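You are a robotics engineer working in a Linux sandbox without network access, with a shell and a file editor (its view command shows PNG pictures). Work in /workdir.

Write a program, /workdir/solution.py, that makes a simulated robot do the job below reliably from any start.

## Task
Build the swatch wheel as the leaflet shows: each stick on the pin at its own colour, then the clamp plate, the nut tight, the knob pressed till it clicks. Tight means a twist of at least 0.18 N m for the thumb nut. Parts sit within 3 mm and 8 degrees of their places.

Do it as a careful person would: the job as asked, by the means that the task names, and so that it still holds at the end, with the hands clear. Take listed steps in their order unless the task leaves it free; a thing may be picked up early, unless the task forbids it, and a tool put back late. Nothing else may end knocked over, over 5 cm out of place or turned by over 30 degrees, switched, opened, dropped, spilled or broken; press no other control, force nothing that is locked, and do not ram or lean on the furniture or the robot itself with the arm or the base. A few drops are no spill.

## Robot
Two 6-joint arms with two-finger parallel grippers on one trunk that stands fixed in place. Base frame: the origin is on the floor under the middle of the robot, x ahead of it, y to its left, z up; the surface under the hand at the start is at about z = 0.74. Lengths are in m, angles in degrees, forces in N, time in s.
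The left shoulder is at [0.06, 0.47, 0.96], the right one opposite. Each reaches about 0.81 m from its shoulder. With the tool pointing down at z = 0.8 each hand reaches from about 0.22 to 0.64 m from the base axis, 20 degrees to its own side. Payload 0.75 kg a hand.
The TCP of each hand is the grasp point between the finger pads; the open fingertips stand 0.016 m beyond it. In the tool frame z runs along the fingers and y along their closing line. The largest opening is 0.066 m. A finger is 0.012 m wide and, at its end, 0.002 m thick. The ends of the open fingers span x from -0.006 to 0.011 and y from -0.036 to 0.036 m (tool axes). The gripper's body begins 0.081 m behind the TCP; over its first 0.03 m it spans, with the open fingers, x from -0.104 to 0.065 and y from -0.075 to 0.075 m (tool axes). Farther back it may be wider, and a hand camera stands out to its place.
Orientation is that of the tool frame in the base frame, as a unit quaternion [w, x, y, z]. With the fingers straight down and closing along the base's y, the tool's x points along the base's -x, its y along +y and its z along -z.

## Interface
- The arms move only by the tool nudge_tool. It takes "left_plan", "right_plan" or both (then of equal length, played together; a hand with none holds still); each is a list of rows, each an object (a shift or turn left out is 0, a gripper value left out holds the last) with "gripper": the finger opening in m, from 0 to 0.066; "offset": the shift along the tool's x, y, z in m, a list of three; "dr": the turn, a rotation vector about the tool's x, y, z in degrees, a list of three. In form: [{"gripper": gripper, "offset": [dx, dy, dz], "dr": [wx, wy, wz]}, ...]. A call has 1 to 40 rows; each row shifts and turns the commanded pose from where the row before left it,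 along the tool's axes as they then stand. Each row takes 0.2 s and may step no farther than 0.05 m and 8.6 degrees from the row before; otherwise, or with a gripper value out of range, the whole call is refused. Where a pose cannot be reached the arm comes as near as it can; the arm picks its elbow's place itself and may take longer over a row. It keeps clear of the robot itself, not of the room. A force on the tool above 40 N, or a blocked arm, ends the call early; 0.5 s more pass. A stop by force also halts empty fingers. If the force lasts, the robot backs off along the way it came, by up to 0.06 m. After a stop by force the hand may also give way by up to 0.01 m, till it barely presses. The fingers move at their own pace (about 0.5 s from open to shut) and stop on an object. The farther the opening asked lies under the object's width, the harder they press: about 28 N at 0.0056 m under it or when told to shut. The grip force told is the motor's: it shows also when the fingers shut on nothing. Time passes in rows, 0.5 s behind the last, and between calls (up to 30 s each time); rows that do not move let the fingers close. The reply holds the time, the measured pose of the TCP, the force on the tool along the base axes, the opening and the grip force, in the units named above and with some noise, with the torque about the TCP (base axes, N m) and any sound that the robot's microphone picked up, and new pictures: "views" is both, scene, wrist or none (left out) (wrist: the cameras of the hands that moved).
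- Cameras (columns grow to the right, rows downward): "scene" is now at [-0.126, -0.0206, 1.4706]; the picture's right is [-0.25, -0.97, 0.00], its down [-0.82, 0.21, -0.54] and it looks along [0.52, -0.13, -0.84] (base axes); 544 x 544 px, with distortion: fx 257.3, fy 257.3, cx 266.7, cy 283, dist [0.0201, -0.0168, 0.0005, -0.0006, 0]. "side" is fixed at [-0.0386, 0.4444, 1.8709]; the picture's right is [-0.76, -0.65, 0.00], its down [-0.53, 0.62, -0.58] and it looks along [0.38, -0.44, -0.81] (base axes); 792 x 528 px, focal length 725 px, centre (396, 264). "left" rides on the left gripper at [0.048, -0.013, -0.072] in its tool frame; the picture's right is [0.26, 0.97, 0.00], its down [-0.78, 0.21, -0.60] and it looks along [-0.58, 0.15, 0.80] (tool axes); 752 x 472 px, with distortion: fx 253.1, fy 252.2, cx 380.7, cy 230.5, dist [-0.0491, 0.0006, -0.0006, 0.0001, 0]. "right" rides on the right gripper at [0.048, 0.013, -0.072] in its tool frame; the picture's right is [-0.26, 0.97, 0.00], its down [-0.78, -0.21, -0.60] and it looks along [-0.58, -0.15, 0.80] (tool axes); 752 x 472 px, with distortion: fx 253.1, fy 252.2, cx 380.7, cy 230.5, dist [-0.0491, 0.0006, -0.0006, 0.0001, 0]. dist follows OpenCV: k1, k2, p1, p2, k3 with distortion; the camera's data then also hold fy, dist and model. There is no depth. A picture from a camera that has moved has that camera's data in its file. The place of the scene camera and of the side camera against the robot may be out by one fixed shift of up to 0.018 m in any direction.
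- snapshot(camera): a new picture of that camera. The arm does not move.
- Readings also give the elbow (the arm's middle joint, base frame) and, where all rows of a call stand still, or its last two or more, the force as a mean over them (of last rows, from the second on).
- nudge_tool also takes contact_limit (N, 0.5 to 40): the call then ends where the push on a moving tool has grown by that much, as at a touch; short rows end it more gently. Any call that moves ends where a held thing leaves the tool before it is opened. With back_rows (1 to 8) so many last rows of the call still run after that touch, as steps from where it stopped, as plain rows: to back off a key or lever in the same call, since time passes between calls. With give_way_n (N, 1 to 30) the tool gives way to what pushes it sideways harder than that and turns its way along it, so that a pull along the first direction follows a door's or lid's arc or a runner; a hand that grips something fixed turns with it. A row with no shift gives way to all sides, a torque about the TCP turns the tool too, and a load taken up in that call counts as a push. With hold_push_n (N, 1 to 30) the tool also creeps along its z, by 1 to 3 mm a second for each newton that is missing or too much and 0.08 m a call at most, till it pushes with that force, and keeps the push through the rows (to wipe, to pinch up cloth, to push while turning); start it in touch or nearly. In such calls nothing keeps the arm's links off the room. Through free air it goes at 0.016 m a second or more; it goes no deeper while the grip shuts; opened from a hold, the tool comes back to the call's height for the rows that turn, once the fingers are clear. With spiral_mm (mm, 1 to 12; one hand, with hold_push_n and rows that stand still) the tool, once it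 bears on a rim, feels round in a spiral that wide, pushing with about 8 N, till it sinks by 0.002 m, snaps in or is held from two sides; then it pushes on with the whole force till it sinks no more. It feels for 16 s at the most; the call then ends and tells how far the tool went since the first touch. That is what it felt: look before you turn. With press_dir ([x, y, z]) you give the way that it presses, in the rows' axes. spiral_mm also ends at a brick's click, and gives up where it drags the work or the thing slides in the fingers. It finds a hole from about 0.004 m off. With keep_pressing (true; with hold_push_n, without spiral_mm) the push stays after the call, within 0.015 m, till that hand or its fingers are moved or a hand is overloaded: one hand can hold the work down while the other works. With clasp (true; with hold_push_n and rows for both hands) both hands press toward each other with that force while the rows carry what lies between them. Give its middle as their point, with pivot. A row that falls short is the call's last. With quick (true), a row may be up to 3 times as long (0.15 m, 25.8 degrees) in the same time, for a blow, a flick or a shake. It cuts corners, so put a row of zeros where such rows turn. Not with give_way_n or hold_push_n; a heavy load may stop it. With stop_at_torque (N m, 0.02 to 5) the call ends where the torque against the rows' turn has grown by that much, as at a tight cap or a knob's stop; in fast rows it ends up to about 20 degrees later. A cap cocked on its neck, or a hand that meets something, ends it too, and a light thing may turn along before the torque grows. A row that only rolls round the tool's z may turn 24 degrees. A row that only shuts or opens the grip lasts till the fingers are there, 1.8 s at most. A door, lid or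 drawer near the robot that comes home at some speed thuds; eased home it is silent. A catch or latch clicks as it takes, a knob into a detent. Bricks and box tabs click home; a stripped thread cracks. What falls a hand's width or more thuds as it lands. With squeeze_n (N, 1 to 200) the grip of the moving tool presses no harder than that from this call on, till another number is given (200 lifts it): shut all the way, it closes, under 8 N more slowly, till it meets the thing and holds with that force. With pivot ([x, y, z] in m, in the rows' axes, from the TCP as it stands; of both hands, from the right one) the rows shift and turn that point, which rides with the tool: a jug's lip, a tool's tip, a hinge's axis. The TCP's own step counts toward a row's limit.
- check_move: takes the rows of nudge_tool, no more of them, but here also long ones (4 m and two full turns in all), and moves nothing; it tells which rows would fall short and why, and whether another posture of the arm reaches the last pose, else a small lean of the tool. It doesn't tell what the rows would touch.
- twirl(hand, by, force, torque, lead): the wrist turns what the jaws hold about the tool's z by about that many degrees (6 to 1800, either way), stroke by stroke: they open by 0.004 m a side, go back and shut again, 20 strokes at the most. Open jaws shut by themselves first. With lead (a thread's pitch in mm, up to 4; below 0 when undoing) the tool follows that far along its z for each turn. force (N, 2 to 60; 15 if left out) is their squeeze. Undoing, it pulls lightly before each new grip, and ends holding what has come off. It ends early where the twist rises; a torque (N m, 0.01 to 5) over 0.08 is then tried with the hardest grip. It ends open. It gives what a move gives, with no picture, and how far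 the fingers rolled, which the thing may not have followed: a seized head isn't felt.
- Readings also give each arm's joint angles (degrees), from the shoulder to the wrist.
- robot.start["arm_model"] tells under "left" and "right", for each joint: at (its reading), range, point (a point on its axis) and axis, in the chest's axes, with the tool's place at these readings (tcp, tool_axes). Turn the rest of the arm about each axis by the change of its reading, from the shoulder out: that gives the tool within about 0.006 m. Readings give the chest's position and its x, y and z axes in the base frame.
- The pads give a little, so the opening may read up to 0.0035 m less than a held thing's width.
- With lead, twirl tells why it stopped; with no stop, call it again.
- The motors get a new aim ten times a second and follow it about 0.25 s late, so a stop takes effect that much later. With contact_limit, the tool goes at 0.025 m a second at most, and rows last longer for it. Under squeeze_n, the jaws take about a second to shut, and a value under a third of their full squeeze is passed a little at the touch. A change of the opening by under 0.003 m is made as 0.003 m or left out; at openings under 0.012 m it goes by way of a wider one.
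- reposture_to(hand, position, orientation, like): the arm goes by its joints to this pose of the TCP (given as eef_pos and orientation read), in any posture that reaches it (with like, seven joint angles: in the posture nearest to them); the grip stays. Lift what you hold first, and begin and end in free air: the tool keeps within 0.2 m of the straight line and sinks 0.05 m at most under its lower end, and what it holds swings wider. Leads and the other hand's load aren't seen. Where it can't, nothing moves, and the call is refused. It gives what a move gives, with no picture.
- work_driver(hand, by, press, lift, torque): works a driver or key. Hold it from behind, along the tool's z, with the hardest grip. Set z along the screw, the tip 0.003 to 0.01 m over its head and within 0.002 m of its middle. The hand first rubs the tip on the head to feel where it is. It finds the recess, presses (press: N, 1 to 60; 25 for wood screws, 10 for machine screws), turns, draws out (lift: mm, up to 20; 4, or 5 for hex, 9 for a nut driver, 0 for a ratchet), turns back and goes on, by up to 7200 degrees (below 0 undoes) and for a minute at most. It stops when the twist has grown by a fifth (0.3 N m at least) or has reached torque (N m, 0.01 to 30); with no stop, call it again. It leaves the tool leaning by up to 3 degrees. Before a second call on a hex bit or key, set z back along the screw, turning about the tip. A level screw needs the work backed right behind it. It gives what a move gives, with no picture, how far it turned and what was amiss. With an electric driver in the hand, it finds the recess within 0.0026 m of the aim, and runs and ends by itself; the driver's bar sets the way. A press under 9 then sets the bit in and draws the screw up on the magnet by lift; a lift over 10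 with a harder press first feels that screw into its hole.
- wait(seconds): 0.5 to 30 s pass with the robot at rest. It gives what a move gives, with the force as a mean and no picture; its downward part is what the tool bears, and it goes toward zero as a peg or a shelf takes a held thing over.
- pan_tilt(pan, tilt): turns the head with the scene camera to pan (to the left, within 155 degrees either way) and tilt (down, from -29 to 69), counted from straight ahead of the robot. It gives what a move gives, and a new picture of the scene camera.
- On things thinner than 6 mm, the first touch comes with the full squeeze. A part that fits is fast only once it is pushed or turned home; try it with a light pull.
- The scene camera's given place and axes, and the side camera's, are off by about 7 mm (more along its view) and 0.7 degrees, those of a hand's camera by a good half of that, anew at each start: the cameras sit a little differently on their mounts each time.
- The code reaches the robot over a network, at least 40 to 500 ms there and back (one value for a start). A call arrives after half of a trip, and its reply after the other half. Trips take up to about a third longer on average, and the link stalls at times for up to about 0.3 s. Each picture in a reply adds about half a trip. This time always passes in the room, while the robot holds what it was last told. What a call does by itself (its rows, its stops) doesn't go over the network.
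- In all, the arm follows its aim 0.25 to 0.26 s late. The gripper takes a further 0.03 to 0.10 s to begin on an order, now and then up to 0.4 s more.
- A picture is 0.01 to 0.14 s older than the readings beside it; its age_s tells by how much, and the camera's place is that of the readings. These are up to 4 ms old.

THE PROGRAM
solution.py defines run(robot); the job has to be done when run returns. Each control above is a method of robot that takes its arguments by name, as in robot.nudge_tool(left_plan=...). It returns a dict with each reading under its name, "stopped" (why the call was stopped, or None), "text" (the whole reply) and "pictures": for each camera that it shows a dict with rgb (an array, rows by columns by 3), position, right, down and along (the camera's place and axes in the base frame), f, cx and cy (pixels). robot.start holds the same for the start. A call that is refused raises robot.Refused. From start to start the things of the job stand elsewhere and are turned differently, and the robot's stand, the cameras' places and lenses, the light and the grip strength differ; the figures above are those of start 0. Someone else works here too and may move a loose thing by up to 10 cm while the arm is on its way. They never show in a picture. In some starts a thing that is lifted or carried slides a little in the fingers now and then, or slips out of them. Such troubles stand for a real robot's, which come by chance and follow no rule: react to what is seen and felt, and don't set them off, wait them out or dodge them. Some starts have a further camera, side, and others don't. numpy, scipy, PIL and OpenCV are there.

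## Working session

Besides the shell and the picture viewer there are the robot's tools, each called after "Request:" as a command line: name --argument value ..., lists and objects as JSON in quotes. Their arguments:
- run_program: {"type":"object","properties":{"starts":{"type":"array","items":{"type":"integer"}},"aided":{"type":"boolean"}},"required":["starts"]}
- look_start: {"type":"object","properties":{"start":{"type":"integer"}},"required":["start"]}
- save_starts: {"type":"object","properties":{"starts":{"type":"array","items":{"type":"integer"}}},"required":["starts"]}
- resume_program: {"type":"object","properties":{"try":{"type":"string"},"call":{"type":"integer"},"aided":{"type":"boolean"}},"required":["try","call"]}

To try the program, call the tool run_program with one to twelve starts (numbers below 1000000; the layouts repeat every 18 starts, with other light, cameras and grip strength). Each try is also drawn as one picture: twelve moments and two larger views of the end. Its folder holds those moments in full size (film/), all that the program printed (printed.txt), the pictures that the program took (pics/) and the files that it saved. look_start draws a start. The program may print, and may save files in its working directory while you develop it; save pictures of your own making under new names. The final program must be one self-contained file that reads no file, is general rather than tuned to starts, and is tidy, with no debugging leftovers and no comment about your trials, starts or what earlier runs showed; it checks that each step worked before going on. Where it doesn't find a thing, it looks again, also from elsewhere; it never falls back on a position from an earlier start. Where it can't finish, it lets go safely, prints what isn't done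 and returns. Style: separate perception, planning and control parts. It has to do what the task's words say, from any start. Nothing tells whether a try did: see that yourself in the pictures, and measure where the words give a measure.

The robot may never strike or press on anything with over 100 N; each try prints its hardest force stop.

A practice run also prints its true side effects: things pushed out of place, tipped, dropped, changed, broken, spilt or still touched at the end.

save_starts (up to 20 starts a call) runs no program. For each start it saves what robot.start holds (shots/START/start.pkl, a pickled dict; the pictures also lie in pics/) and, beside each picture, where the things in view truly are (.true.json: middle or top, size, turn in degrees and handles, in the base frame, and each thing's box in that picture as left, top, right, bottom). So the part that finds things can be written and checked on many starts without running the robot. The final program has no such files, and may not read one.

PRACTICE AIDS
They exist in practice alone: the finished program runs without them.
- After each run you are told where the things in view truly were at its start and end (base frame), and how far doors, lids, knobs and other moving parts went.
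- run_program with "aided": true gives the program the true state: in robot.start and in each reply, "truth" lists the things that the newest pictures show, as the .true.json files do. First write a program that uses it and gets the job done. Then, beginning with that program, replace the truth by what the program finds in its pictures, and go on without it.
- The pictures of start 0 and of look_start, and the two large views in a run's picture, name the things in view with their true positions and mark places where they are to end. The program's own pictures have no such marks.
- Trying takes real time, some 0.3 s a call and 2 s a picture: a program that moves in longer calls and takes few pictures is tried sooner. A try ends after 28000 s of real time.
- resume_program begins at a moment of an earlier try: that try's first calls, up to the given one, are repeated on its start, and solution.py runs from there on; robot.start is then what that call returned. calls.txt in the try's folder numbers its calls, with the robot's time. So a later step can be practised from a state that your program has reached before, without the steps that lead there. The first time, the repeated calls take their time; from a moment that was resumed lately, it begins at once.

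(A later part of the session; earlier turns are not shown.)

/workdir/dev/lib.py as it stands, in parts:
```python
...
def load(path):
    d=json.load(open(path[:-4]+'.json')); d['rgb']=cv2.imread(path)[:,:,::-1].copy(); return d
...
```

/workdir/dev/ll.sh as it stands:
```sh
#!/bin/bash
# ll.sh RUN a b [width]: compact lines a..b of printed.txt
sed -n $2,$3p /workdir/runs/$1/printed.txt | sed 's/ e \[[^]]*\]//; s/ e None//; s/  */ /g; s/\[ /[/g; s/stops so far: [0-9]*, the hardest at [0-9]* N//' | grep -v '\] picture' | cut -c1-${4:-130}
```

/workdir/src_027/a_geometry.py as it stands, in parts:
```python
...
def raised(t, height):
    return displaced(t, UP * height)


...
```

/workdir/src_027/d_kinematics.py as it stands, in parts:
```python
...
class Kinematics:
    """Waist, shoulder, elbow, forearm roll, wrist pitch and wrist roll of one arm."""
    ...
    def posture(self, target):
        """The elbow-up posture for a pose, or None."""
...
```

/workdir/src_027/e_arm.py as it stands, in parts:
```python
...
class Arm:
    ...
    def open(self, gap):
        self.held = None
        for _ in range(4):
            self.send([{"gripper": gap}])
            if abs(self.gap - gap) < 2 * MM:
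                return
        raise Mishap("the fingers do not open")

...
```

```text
truly, at the end (base frame, m): swatch wheel base middle [0.301, -0.008, 0.784], turned -143.0 degrees; swatch stick middle [0.343, -0.063, 0.786], turned -53.0 degrees; swatch stick middle [0.302, -0.077, 0.786], turned -89.0 degrees; swatch stick middle [0.261, -0.064, 0.786], turned -125.0 degrees; swatch stick middle [0.235, -0.03, 0.786], turned -162.0 degrees; swatch stick middle [0.235, 0.013, 0.786], turned 163.0 degrees; swatch stick middle [0.259, 0.047, 0.786], turned 127.0 degrees; swatch stick middle [0.3, 0.061, 0.786], turned 91.0 degrees; swatch stick middle [0.341, 0.049, 0.786], turned 55.0 degrees; swatch stick middle [0.367, 0.015, 0.786], turned 19.0 degrees; swatch stick middle [0.367, -0.028, 0.786], turned -17.0 degrees; clamp plate middle [0.301, -0.007, 0.797], turned 95.0 degrees; thumb nut middle [0.301, -0.008, 0.812], turned 42.0 degrees; gem knob middle [0.301, -0.008, 0.833], turned -38.0 degrees; left swatch board middle [0.545, 0.26, 0.748], turned -90.0 degrees; right swatch board middle [0.545, -0.26, 0.748], turned -90.0 degrees
2, 11.3] g 0.0 26 tw 0.06
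  [607 925] r 2 [306.1  -4.1 863.3] e [ 0.3  0.3 -0.4 -0.2  0.1  0.3] q [59 39 69  7 73 -3] F [5.6, 6.9, 14.0] g 0.0 26 tw 0.11
  [608 926] r 2 [306.1  -4.  863.2] e [ 0.3  0.6 -0.1 -0.1 -0.3  0.2] q [60 39 69  7 73 -3] F [4.4, 4.0, 16.7] g 0.0 25 tw 0.01
  [609 927] r 2 [306.5  -4.  862.3] e [ 0.3  0.8  0.2 -0.  -0.7  0.1] q [59 39 69  7 73 -3] F [1.3, 0.2, 18.2] g 0.0 26 tw 0.03 heard: snap
  [610 928] r 2 [306.8  -4.9 862.2] e [ 0.1 -1.6 -0.3  0.1 -0.3  0. ] q [59 39 69  7 73 -3] F [-0.2, -0.6, -2.6] g 0.0 26 tw 0.00
  [611 929] r 4 [307.2  -5.3 888. ] e [ 0.1 -2.6 -0.5 -0.1 -0.2  0.4] q [59 37 66  7 77 -3] F [0.6, -0.8, -5.6] g 0.0 26 tw 0.01
  [612 930] r 1 [307.6  -5.4 888.7] e [ 0.1 -2.5 -0.6 -0.  -0.   0.4] q [59 37 66  6 77 -3] F [4.0, 7.0, -2.9] g 65.7 0 tw -0.01
# recover
  [613 931] r 1 [307.6  -5.4 888.7] e [ 0.1 -2.5 -0.6 -0.  -0.   0.4] q [59 37 66  6 77 -3] F [3.0, 6.3, -4.2] g 65.7 0 tw -0.05
  [614 933] r repost [ 351.3 -460.1  900.1] e None q [ -4  -5 127   8  58  -7] F [8.6, 0.2, -1.4] g 65.7 0 tw 0.01
The swatch wheel is built.
cpu 121

start 60: the program ran to its end; ended at 908 s after 577 calls; force stops 0; side effects: none; picture: runs/027_start60/film.png
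truly, at the start (base frame, m): swatch wheel base middle [0.572, -0.036, 0.784], turned 63.0 degrees; swatch stick middle [0.495, -0.31, 0.759], turned 180.0 degrees; swatch stick middle [0.49, 0.24, 0.759], turned -160.0 degrees; swatch stick middle [0.495, -0.24, 0.759], turned 180.0 degrees; swatch stick middle [0.514, 0.174, 0.759], turned -160.0 degrees; swatch stick middle [0.495, -0.38, 0.759], turned 180.0 degrees; swatch stick middle [0.478, 0.273, 0.759], turned -160.0 degrees; swatch stick middle [0.495, -0.275, 0.759], turned 180.0 degrees; swatch stick middle [0.526, 0.141, 0.759], turned -160.0 degrees; swatch stick middle [0.495, -0.345, 0.759], turned 180.0 degrees; swatch stick middle [0.502, 0.207, 0.759], turned -160.0 degrees; clamp plate middle [0.6, 0.243, 0.756], turned -70.0 degrees; thumb nut middle [0.6, -0.27, 0.752], turned -90.0 degrees; gem knob middle [0.525, -0.45, 0.752], turned -110.0 degrees; right swatch board middle [0.545, -0.31, 0.748], turned -90.0 degrees; left swatch board middle [0.548, 0.224, 0.748], turned -70.0 degrees
truly, at the end (base frame, m): swatch wheel base middle [0.3, 0.002, 0.784], turned 82.0 degrees; swatch stick middle [0.232, 0.011, 0.786], turned 173.0 degrees; swatch stick middle [0.25, 0.05, 0.786], turned 137.0 degrees; swatch stick middle [0.288, 0.07, 0.786], turned 100.0 degrees; swatch stick middle [0.33, 0.065, 0.786], turned 64.0 degrees; swatch stick middle [0.361, 0.035, 0.786], turned 28.0 degrees; swatch stick middle [0.369, -0.007, 0.786], turned -7.0 degrees; swatch stick middle [0.351, -0.046, 0.786], turned -44.0 degrees; swatch stick middle [0.313, -0.066, 0.786], turned -79.0 degrees; swatch stick middle [0.271, -0.061, 0.786], turned -115.0 degrees; swatch stick middle [0.24, -0.031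, 0.786], turned -151.0 degrees; clamp plate middle [0.3, 0.002, 0.797], turned -120.0 degrees; thumb nut middle [0.3, 0.002, 0.812], turned -94.0 degrees; gem knob middle [0.3, 0.002, 0.833], turned -55.0 degrees; right swatch board middle [0.545, -0.31, 0.748], turned -90.0 degrees; left swatch board middle [0.548, 0.224, 0.748], turned -70.0 degrees
3.5, 3.7] g 0.0 18 tw 0.03
  [570 898] r 2 [307.3   1.3 865.3] e [ 0.1 -0.3  0.1  0.1 -0.3 -0. ] q [61 43 62  3 79 -5] F [1.6, 2.0, 3.3] g 0.0 19 tw -0.00
  [571 900] r 2 [307.7   2.  864.1] e [ 0.1 -0.1  0.3  0.1 -0.4 -0. ] q [61 43 62  3 78 -5] F [0.4, 0.9, 7.4] g 0.0 18 tw 0.00
  [572 901] r 2 [307.5   2.  862.8] e [ 0.1  0.1  0.4  0.  -0.6 -0. ] q [61 43 62  3 78 -5] F [3.0, 6.2, 16.1] g 0.0 19 tw 0.01 heard: snap
  [573 902] r 2 [307.6   1.8 862.7] e [ 0.  -1.6 -0.2  0.  -0.3 -0.2] q [61 43 62  3 78 -5] F [0.9, 0.8, -1.1] g 0.0 18 tw 0.05
  [574 903] r 4 [307.7   1.5 886. ] e [-0.  -2.8 -0.7  0.2  0.1 -0.1] q [61 42 60  3 82 -4] F [-0.5, -0.3, -6.0] g 0.0 18 tw 0.03
  [575 904] r 1 [307.7   2.  888.2] e [-0.  -2.5 -0.7  0.1  0.2 -0. ] q [61 42 60  3 82 -4] F [5.2, 8.9, -2.5] g 66.0 0 tw -0.01
# recover
  [576 905] r 1 [307.7   2.  888.2] e [-0.  -2.5 -0.7  0.1  0.2 -0. ] q [61 42 60  3 82 -4] F [5.0, 9.6, -2.1] g 66.0 0 tw -0.03
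  [577 907] r repost [ 351.9 -458.5  900.6] e None q [ -1  -3 125   3  59  -6] F [8.2, -0.2, -0.8] g 66.0 0 tw 0.01
The swatch wheel is built.
cpu 112

start 61: the program ran to its end; ended at 905 s after 500 calls; force stops 0; side effects: none; picture: runs/027_start61/film.png
truly, at the start (base frame, m): swatch wheel base middle [0.57, -0.005, 0.784], turned 98.0 degrees; swatch stick middle [0.492, -0.319, 0.759], turned 179.0 degrees; swatch stick middle [0.508, 0.241, 0.759], turned -176.0 degrees; swatch stick middle [0.493, -0.249, 0.759], turned 179.0 degrees; swatch stick middle [0.513, 0.172, 0.759], turned -176.0 degrees; swatch stick middle [0.491, -0.389, 0.759], turned 179.0 degrees; swatch stick middle [0.505, 0.276, 0.759], turned -176.0 degrees; swatch stick middle [0.493, -0.284, 0.759], turned 179.0 degrees; swatch stick middle [0.516, 0.137, 0.759], turned -176.0 degrees; swatch stick middle [0.492, -0.354, 0.759], turned 179.0 degrees; swatch stick middle [0.51, 0.206, 0.759], turned -176.0 degrees; clamp plate middle [0.614, 0.214, 0.756], turned -86.0 degrees; thumb nut middle [0.621, -0.268, 0.752], turned 138.0 degrees; gem knob middle [0.587, -0.477, 0.752], turned 93.0 degrees; right swatch board middle [0.542, -0.32, 0.748], turned -91.0 degrees; left swatch board middle [0.56, 0.21, 0.748], turned -86.0 degrees
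truly, at the end (base frame, m): swatch wheel base middle [0.31, 0.001, 0.784], turned 94.0 degrees; swatch stick middle [0.241, -0.004, 0.786], turned -175.0 degrees; swatch stick middle [0.25, 0.037, 0.786], turned 149.0 degrees; swatch stick middle [0.283, 0.066, 0.786], turned 112.0 degrees; swatch stick middle [0.326, 0.068, 0.786], turned 76.0 degrees; swatch stick middle [0.362, 0.046, 0.786], turned 40.0 degrees; swatch stick middle [0.379, 0.007, 0.786], turned 5.0 degrees; swatch stick middle [0.369, -0.035, 0.786], turned -32.0 degrees; swatch stick middle [0.336, -0.063, 0.786], turned -67.0 degrees; swatch stick middle [0.294, -0.066, 0.786], turned -103.0 degrees; swatch stick middle [0.257, -0.044, 0.786], turned -139.0 degrees; clamp plate middle [0.309, 0.001, 0.797], turned -129.0 degrees; thumb nut middle [0.31, 0.001, 0.812], turned 141.0 degrees; gem knob middle [0.31, 0.001, 0.833], turned 156.0 degrees; right swatch board middle [0.542, -0.32, 0.748], turned -91.0 degrees; left swatch board middle [0.56, 0.21, 0.748], turned -86.0 degrees
, 1.6, 5.9] g 0.0 25 tw 0.05
  [493 894] r 2 [311.9   1.4 863.2] e [ 0.1 -0.2  0.7  0.3 -1.1  0.1] q [62 44 60 -1 78  0] F [4.5, 5.8, 14.1] g 0.0 25 tw 0.03
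  [494 895] r 2 [312.    1.6 863.1] e [ 0.1  0.3  0.6  0.3 -1.   0. ] q [62 44 61 -1 77  0] F [3.9, 8.0, 18.2] g 0.0 25 tw 0.03
  [495 896] r 2 [311.9   1.4 862.3] e [ 0.1  0.7  0.5  0.4 -1.1  0.1] q [62 43 61 -1 76  0] F [2.9, 5.3, 21.4] g 0.0 25 tw 0.04 heard: snap
  [496 898] r 2 [311.7   1.2 862.3] e [ 0.1 -1.4 -0.4 -0.1 -0.1 -0. ] q [62 43 61 -1 76  0] F [1.2, 3.2, -0.2] g 0.0 24 tw -0.05
  [497 899] r 4 [311.3  -0.5 883.4] e [ 0.1 -2.8 -1.1  0.   0.3 -0.2] q [62 42 60 -1 80  0] F [-0.8, -1.6, -6.9] g 0.0 25 tw 0.00
  [498 902] r 1 [311.3  -0.6 883.5] e [ 0.1 -2.8 -1.2  0.   0.3 -0.2] q [62 42 60 -1 80  0] F [1.2, 3.4, 1.2] g 65.9 0 tw -0.03
# recover
  [499 903] r 1 [311.3  -0.6 883.5] e [ 0.1 -2.8 -1.2  0.   0.3 -0.2] q [62 42 60 -1 80  0] F [3.0, 4.1, 0.9] g 65.9 0 tw -0.01
  [500 905] r repost [ 351.9 -459.7  900. ] e None q [  3  -2 126  -1  57   3] F [9.8, -0.1, 0.2] g 65.9 0 tw 0.01
The swatch wheel is built.
cpu 99

start 62: the program ran to its end; ended at 904 s after 541 calls; force stops 1, the hardest at 57 N; side effects: none; picture: runs/027_start62/film.png
truly, at the start (base frame, m): swatch wheel base middle [0.572, -0.006, 0.784], turned -98.0 degrees; swatch stick middle [0.517, -0.258, 0.759], turned -175.0 degrees; swatch stick middle [0.496, 0.295, 0.759], turned 180.0 degrees; swatch stick middle [0.51, -0.188, 0.759], turned -175.0 degrees; swatch stick middle [0.496, 0.225, 0.759], turned 180.0 degrees; swatch stick middle [0.523, -0.327, 0.759], turned -175.0 degrees; swatch stick middle [0.496, 0.33, 0.759], turned 180.0 degrees; swatch stick middle [0.514, -0.223, 0.759], turned -175.0 degrees; swatch stick middle [0.496, 0.19, 0.759], turned 180.0 degrees; swatch stick middle [0.52, -0.292, 0.759], turned -175.0 degrees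; swatch stick middle [0.496, 0.26, 0.759], turned 180.0 degrees; clamp plate middle [0.61, 0.219, 0.756], turned -176.0 degrees; thumb nut middle [0.589, -0.19, 0.752], turned -163.0 degrees; gem knob middle [0.6, -0.323, 0.758], turned -94.0 degrees; right swatch board middle [0.566, -0.253, 0.748], turned -85.0 degrees
truly, at the end (base frame, m): swatch wheel base middle [0.301, -0.001, 0.784], turned -77.0 degrees; swatch stick middle [0.368, 0.014, 0.786], turned 12.0 degrees; swatch stick middle [0.364, -0.029, 0.786], turned -23.0 degrees; swatch stick middle [0.336, -0.061, 0.786], turned -58.0 degrees; swatch stick middle [0.294, -0.07, 0.786], turned -96.0 degrees; swatch stick middle [0.255, -0.053, 0.786], turned -131.0 degrees; swatch stick middle [0.233, -0.017, 0.786], turned -168.0 degrees; swatch stick middle [0.237, 0.026, 0.786], turned 156.0 degrees; swatch stick middle [0.265, 0.059, 0.786], turned 121.0 degrees; swatch stick middle [0.307, 0.067, 0.786], turned 85.0 degrees; swatch stick middle [0.346, 0.05, 0.786], turned 49.0 degrees; clamp plate middle [0.301, -0.001, 0.797], turned 133.0 degrees; thumb nut middle [0.301, -0.001, 0.812], turned -177.0 degrees; gem knob middle [0.301, -0.001, 0.833], turned -54.0 degrees; left swatch board middle [0.545, 0.26, 0.748], turned -90.0 degrees; right swatch board middle [0.566, -0.253, 0.748], turned -85.0 degrees
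0.8, -2.3] g 0.0 0 tw 0.00 heard: snap stops so far: 1, the hardest at 57 N stopped in row 3 (right hand): the force on the tool passed its limit at 57 N (the readings are from after the stop); the commanded pose is now the measured one
  [537 898] r 2 [304.1   4.  862.2] e [ 0.1 -1.3 -0.5  0.   0.4  0.2] q [62 40 67  1 72 -2] F [0.5, 0.2, -4.8] g 0.0 0 tw 0.01 stops so far: 1, the hardest at 57 N
  [538 900] r 4 [305.4   6.9 896.3] e [ 0.1 -1.9 -0.2 -0.1  0.2  0.3] q [62 38 64  1 76 -2] F [-1.2, -2.1, -6.0] g 0.0 0 tw -0.00 stops so far: 1, the hardest at 57 N
  [539 901] r 1 [305.4   6.9 897.2] e [ 0.1 -1.8 -0.1 -0.1  0.1  0.3] q [62 38 64  1 76 -2] F [2.1, 1.8, -4.9] g 66.1 0 tw -0.01 stops so far: 1, the hardest at 57 N
# recover
  [540 902] r 1 [305.4   6.9 897.2] e [ 0.1 -1.8 -0.1 -0.1  0.1  0.3] q [62 38 64  1 76 -2] F [0.2, 2.4, -4.9] g 66.1 0 tw -0.03 stops so far: 1, the hardest at 57 N
  [541 904] r repost [ 352.1 -459.9  901.1] e None q [  1  -3 126   1  59  -1] F [11.0, 1.5, -0.9] g 66.1 0 tw -0.01 stops so far: 1, the hardest at 57 N
The swatch wheel is built.
cpu 111

start 63: the program ran to its end; ended at 952 s after 606 calls; force stops 0; side effects: none; picture: runs/027_start63/film.png
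truly, at the start (base frame, m): swatch wheel base middle [0.584, -0.099, 0.784], turned 89.0 degrees; swatch stick middle [0.495, -0.36, 0.759], turned 180.0 degrees; swatch stick middle [0.507, 0.216, 0.759], turned 173.0 degrees; swatch stick middle [0.495, -0.29, 0.759], turned 180.0 degrees; swatch stick middle [0.498, 0.147, 0.759], turned 173.0 degrees; swatch stick middle [0.495, -0.43, 0.759], turned 180.0 degrees; swatch stick middle [0.511, 0.251, 0.759], turned 173.0 degrees; swatch stick middle [0.495, -0.325, 0.759], turned 180.0 degrees; swatch stick middle [0.494, 0.112, 0.759], turned 173.0 degrees; swatch stick middle [0.495, -0.395, 0.759], turned 180.0 degrees; swatch stick middle [0.502, 0.182, 0.759], turned 173.0 degrees; clamp plate middle [0.629, 0.152, 0.756], turned 44.0 degrees; thumb nut middle [0.611, -0.276, 0.752], turned 31.0 degrees; gem knob middle [0.553, -0.487, 0.752], turned -131.0 degrees; right swatch board middle [0.545, -0.36, 0.748], turned -90.0 degrees; left swatch board middle [0.552, 0.176, 0.748], turned -97.0 degrees
truly, at the end (base frame, m): swatch wheel base middle [0.31, -0.006, 0.784], turned 68.0 degrees; swatch stick middle [0.246, 0.021, 0.786], turned 158.0 degrees; swatch stick middle [0.273, 0.053, 0.786], turned 122.0 degrees; swatch stick middle [0.315, 0.064, 0.786], turned 85.0 degrees; swatch stick middle [0.354, 0.047, 0.786], turned 50.0 degrees; swatch stick middle [0.377, 0.011, 0.786], turned 13.0 degrees; swatch stick middle [0.375, -0.032, 0.786], turned -22.0 degrees; swatch stick middle [0.347, -0.064, 0.786], turned -58.0 degrees; swatch stick middle [0.304, -0.075, 0.786], turned -94.0 degrees; swatch stick middle [0.265, -0.058, 0.786], turned -131.0 degrees; swatch stick middle [0.242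, -0.023, 0.786], turned -166.0 degrees; clamp plate middle [0.31, -0.006, 0.797], turned 3.0 degrees; thumb nut middle [0.31, -0.006, 0.812], turned 34.0 degrees; gem knob middle [0.31, -0.006, 0.833], turned -70.0 degrees; right swatch board middle [0.545, -0.36, 0.748], turned -90.0 degrees; left swatch board middle [0.552, 0.176, 0.748], turned -97.0 degrees
6] g 0.0 25 tw 0.05
  [599 944] r 2 [308.9  -2.5 862.5] e [-0.1  0.2  0.3  0.2 -0.6  0.1] q [62 42 64  0 74 -1] F [2.8, 4.5, 16.1] g 0.0 26 tw 0.04
  [600 944] r 2 [308.5  -2.2 862.6] e [-0.1  0.7  0.2  0.1 -0.6  0.1] q [62 41 65  0 74 -1] F [0.1, 2.7, 18.4] g 0.0 26 tw -0.01
  [601 946] r 2 [308.2  -2.4 862.1] e [-0.2  0.9  0.5  0.1 -1.   0. ] q [62 41 65  0 73 -1] F [0.6, 1.3, 21.8] g 0.0 26 tw -0.03 heard: snap
  [602 946] r 2 [308.5  -3.2 861.9] e [ 0.  -1.4 -0.6  0.1  0.1 -0. ] q [62 41 66  0 73 -1] F [-1.4, -2.4, -0.5] g 0.0 26 tw -0.03
  [603 948] r 4 [308.6  -3.  885.1] e [ 0.1 -2.9 -0.5  0.   0.1 -0.1] q [62 40 63  0 77 -1] F [-0.2, -0.4, -5.1] g 0.0 25 tw -0.02
  [604 949] r 1 [308.7  -2.9 886.8] e [ 0.1 -2.8 -0.3  0.  -0.2 -0.1] q [62 40 63  0 77 -1] F [-0.9, 0.0, -5.6] g 65.8 0 tw -0.04
# recover
  [605 950] r 1 [308.7  -2.9 886.8] e [ 0.1 -2.8 -0.3  0.  -0.2 -0.1] q [62 40 63  0 77 -1] F [0.4, -0.9, -5.7] g 65.8 0 tw 0.01
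  [606 952] r repost [ 352.8 -460.1  901.4] e None q [  2  -4 126   0  57   2] F [9.1, 1.1, -0.8] g 65.8 0 tw 0.01
The swatch wheel is built.
cpu 132

start 64: the program ran to its end; ended at 859 s after 541 calls; force stops 0; side effects: none; picture: runs/027_start64/film.png
truly, at the start (base frame, m): swatch wheel base middle [0.573, 0.079, 0.784], turned -142.0 degrees; swatch stick middle [0.495, -0.21, 0.759], turned 180.0 degrees; swatch stick middle [0.516, 0.36, 0.759], turned 175.0 degrees; swatch stick middle [0.495, -0.14, 0.759], turned 180.0 degrees; swatch stick middle [0.509, 0.291, 0.759], turned 175.0 degrees; swatch stick middle [0.495, -0.28, 0.759], turned 180.0 degrees; swatch stick middle [0.519, 0.395, 0.759], turned 175.0 degrees; swatch stick middle [0.495, -0.175, 0.759], turned 180.0 degrees; swatch stick middle [0.506, 0.256, 0.759], turned 175.0 degrees; swatch stick middle [0.495, -0.245, 0.759], turned 180.0 degrees; swatch stick middle [0.513, 0.325, 0.759], turned 175.0 degrees; clamp plate middle [0.617, 0.316, 0.756], turned -95.0 degrees; thumb nut middle [0.576, -0.181, 0.752], turned 100.0 degrees; gem knob middle [0.567, -0.355, 0.752], turned 96.0 degrees; right swatch board middle [0.545, -0.21, 0.748], turned -90.0 degrees; left swatch board middle [0.562, 0.321, 0.748], turned -95.0 degrees
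truly, at the end (base frame, m): swatch wheel base middle [0.304, 0.01, 0.784], turned -145.0 degrees; swatch stick middle [0.344, -0.046, 0.786], turned -55.0 degrees; swatch stick middle [0.303, -0.059, 0.786], turned -91.0 degrees; swatch stick middle [0.262, -0.045, 0.786], turned -128.0 degrees; swatch stick middle [0.237, -0.01, 0.786], turned -163.0 degrees; swatch stick middle [0.238, 0.033, 0.786], turned 161.0 degrees; swatch stick middle [0.264, 0.067, 0.786], turned 125.0 degrees; swatch stick middle [0.305, 0.08, 0.786], turned 90.0 degrees; swatch stick middle [0.345, 0.066, 0.786], turned 54.0 degrees; swatch stick middle [0.371, 0.031, 0.786], turned 18.0 degrees; swatch stick middle [0.37, -0.012, 0.786], turned -18.0 degrees; clamp plate middle [0.305, 0.01, 0.797], turned -133.0 degrees; thumb nut middle [0.304, 0.01, 0.812], turned 92.0 degrees; gem knob middle [0.304, 0.01, 0.833], turned 146.0 degrees; left swatch board middle [0.562, 0.321, 0.748], turned -95.0 degrees; right swatch board middle [0.545, -0.21, 0.748], turned -90.0 degrees
4.9] g 0.0 24 tw 0.02
  [534 849] r 2 [309.5  14.4 863.7] e [ 0.2 -0.1  0.   0.2 -0.3  0.2] q [64 45 58 -2 78 -1] F [3.8, 6.5, 10.0] g 0.0 25 tw -0.02
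  [535 850] r 2 [309.8  14.9 863.7] e [ 0.2  0.1  0.5  0.1 -0.7  0.3] q [64 45 58 -2 78 -1] F [3.8, 7.3, 14.8] g 0.0 24 tw 0.03
  [536 852] r 2 [309.5  14.8 862.9] e [ 0.1  0.4  0.4  0.2 -0.8  0.2] q [64 45 58 -2 77 -1] F [3.1, 4.2, 17.7] g 0.0 24 tw -0.01 heard: snap
  [537 853] r 2 [309.4  14.7 862.8] e [ 0.  -1.6 -0.2  0.  -0.2 -0.1] q [64 45 58 -2 77 -1] F [0.2, -0.2, -0.3] g 0.0 24 tw 0.00
  [538 854] r 4 [310.2  15.7 885.4] e [-0.  -3.4  0.3  0.2 -0.4 -0.3] q [64 45 55 -3 82 -1] F [0.6, 1.4, -5.8] g 0.0 25 tw -0.03
  [539 855] r 1 [310.8  16.7 888.7] e [ 0.  -3.   0.2  0.1 -0.2 -0. ] q [64 44 55 -3 81 -1] F [7.9, 15.9, -0.5] g 65.9 0 tw -0.01
# recover
  [540 856] r 1 [310.8  16.7 888.7] e [ 0.  -3.   0.2  0.1 -0.2 -0. ] q [64 44 55 -3 81 -1] F [8.3, 16.7, -0.7] g 65.9 0 tw -0.01
  [541 858] r repost [ 352.4 -459.7  900.4] e None q [  4  -3 127  -3  57   3] F [8.3, 1.4, -1.8] g 65.9 0 tw -0.01
The swatch wheel is built.
cpu 117

start 65: the program ran to its end; ended at 917 s after 556 calls; force stops 1, the hardest at 59 N; side effects: none; picture: runs/027_start65/film.png
truly, at the start (base frame, m): swatch wheel base middle [0.554, -0.09, 0.784], turned -100.0 degrees; swatch stick middle [0.495, -0.36, 0.759], turned 180.0 degrees; swatch stick middle [0.514, 0.198, 0.759], turned 170.0 degrees; swatch stick middle [0.495, -0.29, 0.759], turned 180.0 degrees; swatch stick middle [0.502, 0.129, 0.759], turned 170.0 degrees; swatch stick middle [0.495, -0.43, 0.759], turned 180.0 degrees; swatch stick middle [0.52, 0.233, 0.759], turned 170.0 degrees; swatch stick middle [0.495, -0.325, 0.759], turned 180.0 degrees; swatch stick middle [0.496, 0.095, 0.759], turned 170.0 degrees; swatch stick middle [0.495, -0.395, 0.759], turned 180.0 degrees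; swatch stick middle [0.508, 0.164, 0.759], turned 170.0 degrees; clamp plate middle [0.611, 0.146, 0.756], turned -100.0 degrees; thumb nut middle [0.601, -0.299, 0.752], turned -127.0 degrees; gem knob middle [0.611, -0.5, 0.752], turned -144.0 degrees; right swatch board middle [0.545, -0.36, 0.748], turned -90.0 degrees; left swatch board middle [0.557, 0.155, 0.748], turned -100.0 degrees
truly, at the end (base frame, m): swatch wheel base middle [0.308, -0.028, 0.784], turned -95.0 degrees; swatch stick middle [0.378, -0.034, 0.786], turned -5.0 degrees; swatch stick middle [0.361, -0.074, 0.786], turned -41.0 degrees; swatch stick middle [0.324, -0.096, 0.786], turned -78.0 degrees; swatch stick middle [0.28, -0.092, 0.786], turned -113.0 degrees; swatch stick middle [0.249, -0.063, 0.786], turned -149.0 degrees; swatch stick middle [0.239, -0.022, 0.786], turned 175.0 degrees; swatch stick middle [0.256, 0.017, 0.786], turned 139.0 degrees; swatch stick middle [0.293, 0.039, 0.786], turned 103.0 degrees; swatch stick middle [0.336, 0.036, 0.786], turned 67.0 degrees; swatch stick middle [0.367, 0.007, 0.786], turned 31.0 degrees; clamp plate middle [0.309, -0.028, 0.797], turned -134.0 degrees; thumb nut middle [0.308, -0.028, 0.812], turned -137.0 degrees; gem knob middle [0.308, -0.028, 0.833], turned -77.0 degrees; right swatch board middle [0.545, -0.36, 0.748], turned -90.0 degrees; left swatch board middle [0.557, 0.155, 0.748], turned -100.0 degrees
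9.3, -0.5] g 0.0 0 tw -0.01 heard: snap stops so far: 1, the hardest at 59 N stopped in row 3 (right hand): the force on the tool passed its limit at 59 N (the readings are from after the stop); the commanded pose is now the measured one
  [552 912] r 2 [312.9 -20.8 864. ] e [ 0.  -1.5 -0.3 -0.  -0.   0. ] q [61 36 75 -2 66  4] F [-2.2, -2.0, -5.3] g 0.0 0 tw -0.00 stops so far: 1, the hardest at 59 N
  [553 913] r 4 [313.8 -18.2 899.7] e [ 0.  -1.6 -0.4  0.   0.1 -0.1] q [61 33 73 -2 70  3] F [0.0, -1.0, -6.7] g 0.0 0 tw 0.01 stops so far: 1, the hardest at 59 N
  [554 914] r 1 [313.8 -18.2 899.7] e [ 0.  -1.6 -0.4  0.   0.1 -0.1] q [61 33 73 -2 70  3] F [1.4, 1.7, -5.1] g 66.0 0 tw -0.01 stops so far: 1, the hardest at 59 N
# recover
  [555 915] r 1 [313.8 -18.2 899.7] e [ 0.  -1.6 -0.4  0.   0.1 -0.1] q [61 33 73 -2 70  3] F [1.7, 2.2, -4.2] g 66.0 0 tw -0.00 stops so far: 1, the hardest at 59 N
  [556 917] r repost [ 352.6 -460.2  900.7] e None q [  4  -4 128  -3  55   7] F [8.2, 1.7, -0.6] g 66.0 0 tw 0.04 stops so far: 1, the hardest at 59 N
The swatch wheel is built.
cpu 136

start 66: the program ran to its end; ended at 1004 s after 570 calls; force stops 0; side effects: none; picture: runs/027_start66/film.png
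truly, at the start (base frame, m): swatch wheel base middle [0.57, -0.039, 0.784], turned 162.0 degrees; swatch stick middle [0.506, -0.27, 0.759], turned -179.0 degrees; swatch stick middle [0.495, 0.293, 0.759], turned -177.0 degrees; swatch stick middle [0.504, -0.2, 0.759], turned -179.0 degrees; swatch stick middle [0.499, 0.223, 0.759], turned -177.0 degrees; swatch stick middle [0.507, -0.34, 0.759], turned -179.0 degrees; swatch stick middle [0.493, 0.328, 0.759], turned -177.0 degrees; swatch stick middle [0.505, -0.235, 0.759], turned -179.0 degrees; swatch stick middle [0.501, 0.188, 0.759], turned -177.0 degrees; swatch stick middle [0.506, -0.305, 0.759], turned -179.0 degrees; swatch stick middle [0.497, 0.258, 0.759], turned -177.0 degrees; clamp plate middle [0.613, 0.29, 0.756], turned 98.0 degrees; thumb nut middle [0.614, -0.207, 0.752], turned 21.0 degrees; gem knob middle [0.578, -0.276, 0.758], turned 7.0 degrees; right swatch board middle [0.555, -0.269, 0.748], turned -89.0 degrees
truly, at the end (base frame, m): swatch wheel base middle [0.313, -0.011, 0.784], turned 133.0 degrees; swatch stick middle [0.263, -0.058, 0.786], turned -137.0 degrees; swatch stick middle [0.245, -0.02, 0.786], turned -172.0 degrees; swatch stick middle [0.253, 0.023, 0.786], turned 151.0 degrees; swatch stick middle [0.283, 0.052, 0.786], turned 115.0 degrees; swatch stick middle [0.326, 0.058, 0.786], turned 79.0 degrees; swatch stick middle [0.363, 0.037, 0.786], turned 43.0 degrees; swatch stick middle [0.382, -0.002, 0.786], turned 7.0 degrees; swatch stick middle [0.374, -0.044, 0.786], turned -29.0 degrees; swatch stick middle [0.343, -0.073, 0.786], turned -66.0 degrees; swatch stick middle [0.3, -0.079, 0.786], turned -101.0 degrees; clamp plate middle [0.313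, -0.011, 0.797], turned 43.0 degrees; thumb nut middle [0.313, -0.011, 0.812], turned 1.0 degrees; gem knob middle [0.313, -0.011, 0.833], turned 48.0 degrees; right swatch board middle [0.555, -0.269, 0.748], turned -89.0 degrees; left swatch board middle [0.546, 0.261, 0.748], turned -87.0 degrees
.03
  [563 995] r 2 [312.6  -6.2 844.5] e [ 0.2  0.1  0.4  0.1 -0.6  0.2] q [62 39 73 -1 65  0] F [4.8, 8.0, 14.8] g 22.5 28 tw -0.01 heard: snap
  [564 996] r 2 [312.6  -6.3 844.6] e [ 0.  -1.5 -0.2 -0.  -0.2 -0.1] q [62 39 73 -1 65  0] F [1.9, 3.1, 4.2] g 22.3 28 tw 0.01
  [565 997] r 1 [312.7  -6.3 844.6] e [-0.  -1.5 -0.2  0.2 -0.1 -0.2] q [62 39 73 -1 65  0] F [4.6, 9.1, 0.0] g 33.4 0 tw -0.02
  [566 999] r 5 [312.8  -6.9 875.9] e [-0.  -3.  -0.7  0.2  0.1 -0.3] q [62 37 70 -1 70  0] F [-0.6, -2.3, -6.3] g 33.4 0 tw -0.02
  [567 1000] r 1 [312.3  -6.6 876. ] e [-0.  -3.1 -0.6 -0.   0.   0.2] q [62 37 70 -1 70  0] F [0.0, 0.7, -6.1] g 66.0 0 tw 0.02
  [568] picture
    find_wheel True -> [313.2  -6.4 783.3] tilt(0.0 0.1) yaw -137.7 s0.94 n196
    height_on_post gem knob -> 0.0387987181076247
# recover
  [569 1002] r 1 [312.3  -6.6 876. ] e [-0.  -3.1 -0.6 -0.   0.   0.2] q [62 37 70 -1 70  0] F [0.1, 1.1, -5.5] g 66.0 0 tw -0.02
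  [570 1004] r repost [ 351.2 -459.3  899.2] e None q [  3  -5 129  -1  54   2] F [9.9, 1.2, -0.6] g 66.0 0 tw -0.03
The swatch wheel is built.
cpu 104

start 67: the program ran to its end; ended at 834 s after 465 calls; force stops 0; side effects: none; picture: runs/027_start67/film.png
truly, at the start (base frame, m): swatch wheel base middle [0.577, -0.063, 0.784], turned -27.0 degrees; swatch stick middle [0.495, -0.31, 0.759], turned 180.0 degrees; swatch stick middle [0.496, 0.245, 0.759], turned 180.0 degrees; swatch stick middle [0.495, -0.24, 0.759], turned 180.0 degrees; swatch stick middle [0.496, 0.175, 0.759], turned 180.0 degrees; swatch stick middle [0.495, -0.38, 0.759], turned 180.0 degrees; swatch stick middle [0.496, 0.28, 0.759], turned 180.0 degrees; swatch stick middle [0.495, -0.275, 0.759], turned 180.0 degrees; swatch stick middle [0.496, 0.14, 0.759], turned 180.0 degrees; swatch stick middle [0.495, -0.345, 0.759], turned 180.0 degrees; swatch stick middle [0.496, 0.21, 0.759], turned 180.0 degrees; clamp plate middle [0.616, 0.164, 0.756], turned -31.0 degrees; thumb nut middle [0.588, -0.294, 0.752], turned -175.0 degrees; gem knob middle [0.57, -0.38, 0.758], turned 77.0 degrees; left swatch board middle [0.545, 0.21, 0.748], turned -90.0 degrees; right swatch board middle [0.545, -0.31, 0.748], turned -90.0 degrees
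truly, at the end (base frame, m): swatch wheel base middle [0.308, -0.012, 0.784], turned -39.0 degrees; swatch stick middle [0.351, 0.043, 0.786], turned 51.0 degrees; swatch stick middle [0.374, 0.007, 0.786], turned 16.0 degrees; swatch stick middle [0.373, -0.036, 0.786], turned -20.0 degrees; swatch stick middle [0.346, -0.07, 0.786], turned -56.0 degrees; swatch stick middle [0.304, -0.08, 0.786], turned -93.0 degrees; swatch stick middle [0.4, -0.248, 0.743], turned 36.0 degrees; swatch stick middle [0.241, -0.03, 0.786], turned -164.0 degrees; swatch stick middle [0.243, 0.013, 0.786], turned 159.0 degrees; swatch stick middle [0.27, 0.046, 0.786], turned 123.0 degrees; swatch stick middle [0.311, 0.058, 0.786], turned 88.0 degrees; clamp plate middle [0.616, 0.164, 0.756], turned -31.0 degrees; thumb nut middle [0.588, -0.294, 0.752], turned -175.0 degrees; gem knob middle [0.57, -0.38, 0.758], turned 77.0 degrees; right swatch board middle [0.545, -0.31, 0.748], turned -90.0 degrees; left swatch board middle [0.545, 0.21, 0.748], turned -90.0 degrees
73. ] e [ 0.3 -0.2  0.4  0.2 -0.5  0.3] q [ 33  27 113  -2  36   2] F [1.7, 1.0, 3.5] g 9.9 34 tw -0.03
  [460 826] r 5 [ 391.8 -254.4  759.4] e [-0.   0.2  0.2 -0.  -0.7  0.2] q [ 33  29 113  -2  34   2] F [-0.9, -0.7, 11.7] g 9.9 33 tw -0.00
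  [461 828] r 3 [ 391.9 -254.4  759.3] e [-0.1  0.9  0.3  0.2 -1.5  0.1] q [ 33  29 113  -2  34   3] F [-4.6, -4.6, 22.2] g 9.9 33 tw -0.02
  [462 830] r 1 [ 392.4 -255.1  759.6] e [-0.1  0.9  0.2  0.6 -1.5 -0. ] q [ 33  29 113  -2  34   3] F [0.7, -1.2, 0.9] g 25.7 0 tw 0.08
  [463 831] r 5 [ 392.7 -254.8  802. ] e [-0.  -2.1 -1.   0.1  0.4 -0.1] q [ 33  23 113  -2  40   2] F [-1.9, -1.3, -7.1] g 25.7 0 tw -0.03
  [464 833] r 4 [ 392.2 -253.4  878.2] e [-0.2 -2.1 -0.8  0.1  0.2 -0.6] q [ 33  13 110  -1  52   2] F [-0.9, -1.0, -6.7] g 25.7 0 tw -0.01
  [465 834] r repost [ 351.2 -459.2  899.7] e None q [  1  -4 128   1  56   0] F [8.4, 1.2, -1.9] g 25.7 0 tw 0.03
Not done: the blue stick is not fitted; the clamp plate is not fitted; the thumb nut is not fitted; the gem knob is not fitted; the nut is not tight; the knob has not clicked
cpu 177
```

```bash
cd /workdir; grep -n "Trying again\|Stopping" runs/027*/printed.txt | sed 's/printed.txt//' | cut -c1-140; n=$(grep -n "fit_stick green" runs/027_start28/printed.txt | head -1 | cut -d: -f1); dev/ll.sh 027_start28 $((n-32)) $((n+12))
```

```text
runs/027_start28/:219:Trying again: a place is out of reach
runs/027_start28/:224:Trying again: a place is out of reach
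runs/027_start28/:229:Trying again: a place is out of reach
runs/027_start28/:234:Trying again: a place is out of reach
runs/027_start28/:239:Trying again: a place is out of reach
runs/027_start28/:244:Stopping: a place is out of reach
runs/027_start47/:480:Trying again: the black stick is not where it was
runs/027_start47/:605:Trying again: stopped in row 5 (left hand): the held thing left the tool; the commanded pose is now the measured one
runs/027_start60/:40:Trying again: a place is out of reach
runs/027_start63/:539:Trying again: the brown stick is not where it was
runs/027_start64/:436:Trying again: the pink stick is not on its pin
runs/027_start65/:593:Trying again: stopped (left hand): the held thing left the tool; the commanded pose is now the measured one
runs/027_start67/:399:Trying again: the pink stick is not where it was
runs/027_start67/:660:Trying again: the wheel has moved
runs/027_start67/:677:Trying again: the wheel has moved
runs/027_start67/:694:Trying again: the wheel has moved
runs/027_start67/:711:Trying again: the wheel has moved
runs/027_start67/:728:Trying again: the wheel has moved
runs/027_start67/:745:Stopping: the wheel has moved
 held_pose yellow False -> [27.5 -0.3 9.5] tilt(-0.1 -0.2) yaw 179.5
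 [123 238] r 5 [505.4 -138.6 871.7] q [37 49 50 -2 83 -144] F [5.5, 4.7, -3.8] g 9.9 33 tw -0.03
 [124 239] r repost [275.1 -35.3 875.4] q [64 32 80 -2 69 -173] F [5.9, 12.1, -1.8] g 9.9 33 tw 0.03
 held_pose yellow False -> [28.3 -0.2 9.2] tilt(0.6 -0.5) yaw -179.9
 find_wheel True -> [309.8 14.5 784.5] tilt(-0.0 -0.2) yaw -51.3 s0.95 n137
# thread_pin right
 [126 243] r 9 [277.2 -35.2 806.3] q [64 38 84 -2 58 -174] F [1.0, 1.7, 3.6] g 9.9 33 tw 0.07
 held_pose yellow False -> [28.3 -0.3 9. ] tilt(0.4 -0.8) yaw 179.9
 find_wheel True -> [308.3 13.9 784.5] tilt(0.2 0.0) yaw -50.8 s0.96 n133
 offset right -> [1.4 1.8 5.7]
 [128 247] r 7 [276.4 -36.3 805.6] q [64 38 84 -1 58 -175] F [1.1, 1.3, 4.1] g 9.9 32 tw 0.02
 [129 249] r 7 [277.2 -35.6 805.5] q [64 38 84 -1 59 -174] F [1.5, 1.8, 3.5] g 9.9 33 tw 0.03
 [130 251] r 7 [275.6 -37.1 804.3] q [64 38 84 -1 59 -175] F [1.5, 2.2, 2.9] g 9.9 32 tw 0.01
 [131 253] r 3 [275.3 -37.2 798.1] q [64 39 84 -1 58 -175] F [0.6, 1.5, 3.5] g 9.9 33 tw 0.01
 [132 254] r 2 [275.1 -37. 794.8] q [64 39 85 -1 57 -175] F [0.9, 0.9, 4.3] g 9.9 33 tw 0.03
 held_pose yellow True -> [28.1 0. 9. ] tilt(0.2 -0.8) yaw -179.7
 find_wheel True -> [308.4 13.9 784.7] tilt(0.1 0.0) yaw -50.6 s0.98 n127
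 offset right -> [-0.9 -0.2 -6.2]
 [134 257] r 1 [275.1 -37. 794.8] q [64 39 85 -1 57 -175] F [0.0, -1.4, 3.7] g 10.4 7 tw 0.00
 [135 258] r 2 [275.1 -36.9 794.7] q [64 39 85 -1 57 -175] F [-1.0, -0.8, 6.5] g 10.4 8 tw 0.03
 [136 260] r 2 [275.4 -36.2 793.9] q [64 39 85 -1 57 -175] F [-0.6, -1.7, 8.1] g 10.4 6 tw 0.00
 [137 261] r 2 [275.4 -36.2 793.9] q [64 39 85 -1 57 -175] F [0.4, -1.7, 7.7] g 10.4 7 tw 0.01
 [138 263] r 1 [275.3 -36.2 793. ] q [64 39 85 -1 57 -175] F [2.6, 2.8, 12.9] g 20.6 0 tw -0.03
 [139 264] r 5 [275.5 -35.3 828.8] q [64 35 83 -1 61 -175] F [-0.1, 0.7, -5.3] g 20.6 0 tw -0.02
 [140 266] r 1 [276.3 -33.4 832.3] q [64 35 83 -1 62 -175] F [0.4, 1.1, -3.4] g 66.1 0 tw 0.02
# inspect_sticks
 find_wheel True -> [309. 13.9 784.5] tilt(-0.0 -0.1) yaw -51.0 s0.99 n149
 stick_at_seat yellow -> [290.9 -12.6 784.9] tilt(0.4 0.7) yaw -123.3 22.965485526201615
# fit_stick green
# take left green
Trying again: a place is out of reach
# recover
 [142 268] r 1 [276.3 -33.5 832.3] q [64 35 83 -1 62 -175] F [0.2, 0.5, -4.5] g 66.1 0 tw 0.03
# fit_stick green
# take left green
Trying again: a place is out of reach
# recover
 [143 270] r 1 [276.3 -33.5 832.3] q [64 35 83 -1 62 -175] F [-0.9, 1.1, -4.5] g 66.1 0 tw 0.03
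# fit_stick green
# take left green
Trying again: a place is out of reach
```

```bash
cd /workdir; export OMP_NUM_THREADS=1; cat > /tmp/a.py <<'E'
import sys; sys.path.insert(0,'/workdir/dev')
from lib import *
L=pickle.load(open('runs/027_start28/log.pkl','rb')); S=L[0]['S']; k=Kinematics(S,'right'); print(k.range)
for n in (142,143,147):
    e=L[n-1]; print(e['q'], k.posture(raised(e['reading'],0.03)), k.posture(e['reading']))
E
python3 /tmp/a.py; dev/ll.sh 027_start60 22 44; echo; dev/ll.sh 027_start67 630 680
```

```text
[[-175.  175.]
 [-104.   70.]
 [   2.  178.]
 [-175.  175.]
 [-105.  126.]
 [-175.  175.]]
[  63.9779   35.2564   83.0327   -1.0164   61.5865 -174.9189] [  63.9779   32.6368   81.3783   -0.9794   65.8597 -175.0021] [  63.9779   35.2565   83.0326   -1.0164   61.5865 -174.9189]
[  63.9779   35.2564   83.0327   -1.0164   61.5865 -174.9189] [  63.9779   32.6368   81.3783   -0.9794   65.8597 -175.0021] [  63.9779   35.2565   83.0326   -1.0164   61.5865 -174.9189]
[  63.9831   35.272    83.0039   -1.0163   61.5996 -174.914 ] [  63.9831   32.6532   81.3493   -0.9793   65.8725 -174.9971] [  63.9831   35.2721   83.0039   -1.0163   61.5997 -174.914 ]
 find thumb nut [485. -240. 750.] -> [587.4 -269. 741.5] tilt(2.0 -0.4) yaw 5.1 s0.98 n53
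 [16 34] r repost [491.2 -400.5 897.9] q [9 21 93 0 66 -1] F [10.1, 1.4, -0.5] g 66.0 0 tw -0.01
 [18 40] r repost [352.1 -459.5 901.3] q [2 -4 127 0 56 2] F [8.1, 0.3, 0.2] g 66.0 0 tw -0.02
 [19 42] l repost [491.6 179.2 895.6] q [36 38 64 -6 79 3] F [-11.5, 8.3, -1.0] g 66.0 0 tw -0.02
 find orange [485. 180. 750.] -> [532.2 250.1 751.8] tilt(0.1 0.0) yaw -164.2 s0.97 n74
 find green [485. 180. 750.] -> [551.6 182.1 752.2] tilt(-0.2 -0.1) yaw -164.1 s0.93 n71
 find blue [485. 180. 750.] -> [522.9 284.7 750.1] tilt(-1.0 0.3) yaw -164.5 s0.92 n70
 find pink [485. 180. 750.] -> [561.9 147.6 751.4] tilt(-0.6 -1.0) yaw -164.1 s0.93 n71
 find black [485. 180. 750.] -> [541.7 216.2 752.6] tilt(-0.1 0.0) yaw -164.2 s1.00 n76
# move_wheel
 [21 51] l repost [351.9 459.6 900.2] q [6 -3 126 -7 58 9] F [8.2, -1.2, -1.0] g 66.0 0 tw -0.03
 [22 53] r repost [555.7 -49.2 874. ] q [33 54 44 26 62 -56] F [-15.3, -9.5, 0.5] g 66.0 0 tw 0.01
 [23 55] r 3 [568.6 -40. 849.6] q [34 62 34 25 64 -55] F [-17.8, -11.9, -0.7] g 50.0 0 tw -0.01
 find_wheel True -> [575.9 -41.3 783.7] tilt(1.7 -0.5) yaw 156.7 s0.93 n206
Trying again: a place is out of reach
# recover
 [25 56] r 1 [568.6 -39.7 849.7] q [34 62 34 25 64 -55] F [-8.1, -5.6, 2.0] g 58.0 0 tw 0.04
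 [26 58] r 4 [568.1 -40.8 874.3] q [34 61 30 24 69 -52] F [-1.3, -1.7, -5.6] g 58.0 0 tw -0.01
# move_wheel

 [403 698] r 8 [276.4 -55.9 807.3] q [62 33 93 0 51 -168] F [2.1, 3.1, 3.9] g 9.9 33 tw 0.06
 held_pose blue False -> [24.9 -0.4 12.7] tilt(2.8 -0.2) yaw -179.8
 find_wheel True -> [311.4 -12. 785. ] tilt(-0.0 0.0) yaw 50.1 s0.65 n82
 offset right -> [1.4 0.6 3.3]
 [405 704] r 7 [276.2 -55.3 808.9] q [62 32 94 0 51 -167] F [0.9, 2.3, 3.9] g 9.9 33 tw 0.06
 [406 706] r 7 [275.8 -56.7 808. ] q [62 32 94 0 51 -167] F [2.5, 2.3, 3.8] g 9.9 33 tw 0.06
 [407 709] r 7 [273.6 -55.4 808.5] q [63 32 94 0 51 -167] F [2.0, 2.4, 3.8] g 9.9 33 tw 0.06
 [408 711] r 7 [275.5 -55.7 807.7] q [62 32 94 0 51 -168] F [2.2, 3.2, 3.8] g 9.9 33 tw 0.05
 [409 713] r 7 [275.5 -56. 808.1] q [62 32 94 0 51 -167] F [1.3, 2.6, 4.1] g 9.9 33 tw 0.06
 [410 714] r 3 [275.3 -55.7 801.4] q [62 33 94 0 50 -167] F [2.0, 2.3, 4.3] g 9.9 33 tw 0.07
 [411 715] r 2 [275.8 -54.9 801.6] q [62 33 94 0 50 -167] F [0.7, -1.0, 8.9] g 9.9 33 tw 0.06
 [412 716] r 2 [276. -54.3 799.2] q [62 33 94 0 49 -167] F [0.3, -0.4, 13.3] g 9.9 33 tw -0.01
 held_pose blue True -> [25.5 -0.9 11.2] tilt(-1.4 -0.3) yaw 179.7
 find_wheel True -> [311.5 -11.9 784.8] tilt(-0.0 0.0) yaw 50.0 s0.62 n72
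 offset right -> [1.1 2.8 -2.7]
 [414 721] r 3 [275.8 -54.4 807.2] q [62 32 94 0 50 -167] F [-1.2, -0.4, -6.5] g 9.9 33 tw -0.03
 [415 723] r 7 [275.4 -56. 807. ] q [62 35 90 1 57 -168] F [2.1, 2.4, 3.7] g 9.9 33 tw 0.06
 [416 725] r 3 [275.5 -55.8 801.3] q [62 35 90 1 56 -168] F [1.1, 2.4, 4.0] g 9.9 33 tw 0.08
 [417 726] r 2 [275.3 -56.1 800.3] q [62 35 90 1 56 -168] F [0.6, 1.7, 6.4] g 9.9 33 tw 0.05
 [418 727] r 2 [274.8 -56.4 797.1] q [62 36 90 1 55 -168] F [1.0, 0.4, 6.2] g 9.9 33 tw 0.00
 held_pose blue True -> [24.7 -0.5 10.7] tilt(-2.4 -0.4) yaw -179.7
 find_wheel True -> None
# locate_wheel right
 [420 732] r 5 [274.3 -56.7 875.9] q [62 28 86 1 67 -168] F [0.1, -0.7, -6.4] g 9.9 33 tw 0.02
 [421 735] r repost [321.1 -5. 910.8] q [60 39 60 0 81 -1] F [-7.6, -13.3, -1.8] g 9.9 33 tw 0.05
 find_wheel False -> [310.4 -13.4 783.7] tilt(0.1 0.3) yaw 50.3 s0.81 n179
Trying again: the wheel has moved
# recover
# fit_stick blue
 [423 740] r repost [275.5 -55.9 875.9] q [62 29 85 2 69 -169] F [6.4, 11.1, -2.3] g 9.9 32 tw -0.04
 held_pose blue False -> [26. -0.8 9.7] tilt(-2.2 -0.8) yaw 179.7
 find_wheel True -> [311.1 -12.1 784.4] tilt(-0.4 -0.3) yaw 50.1 s0.91 n120
# thread_pin right
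 [425 743] r 9 [275. -57.8 805.5] q [62 35 89 2 58 -169] F [0.3, 0.6, 2.6] g 9.9 34 tw 0.11
 held_pose blue False -> [26.2 -0.4 9.1] tilt(-2.5 -1.2) yaw -180.0
 find_wheel True -> None
# locate_wheel right
 [427 748] r 4 [273.2 -57.9 875.2] q [62 28 86 2 68 -168] F [-0.1, -2.4, -6.7] g 9.9 33 tw -0.02
 [428 751] r repost [319.5 -4.9 910.7] q [61 38 61 0 80 0] F [-9.1, -14.6, -3.0] g 9.9 32 tw -0.01
 find_wheel False -> [309.9 -13.4 784.2] tilt(0.2 0.2) yaw 50.2 s0.79 n177
Trying again: the wheel has moved
# recover
# fit_stick blue
 [430 756] r repost [274. -57.9 875.6] q [62 29 86 2 68 -169] F [6.9, 12.5, -0.7] g 9.9 33 tw 0.01
```

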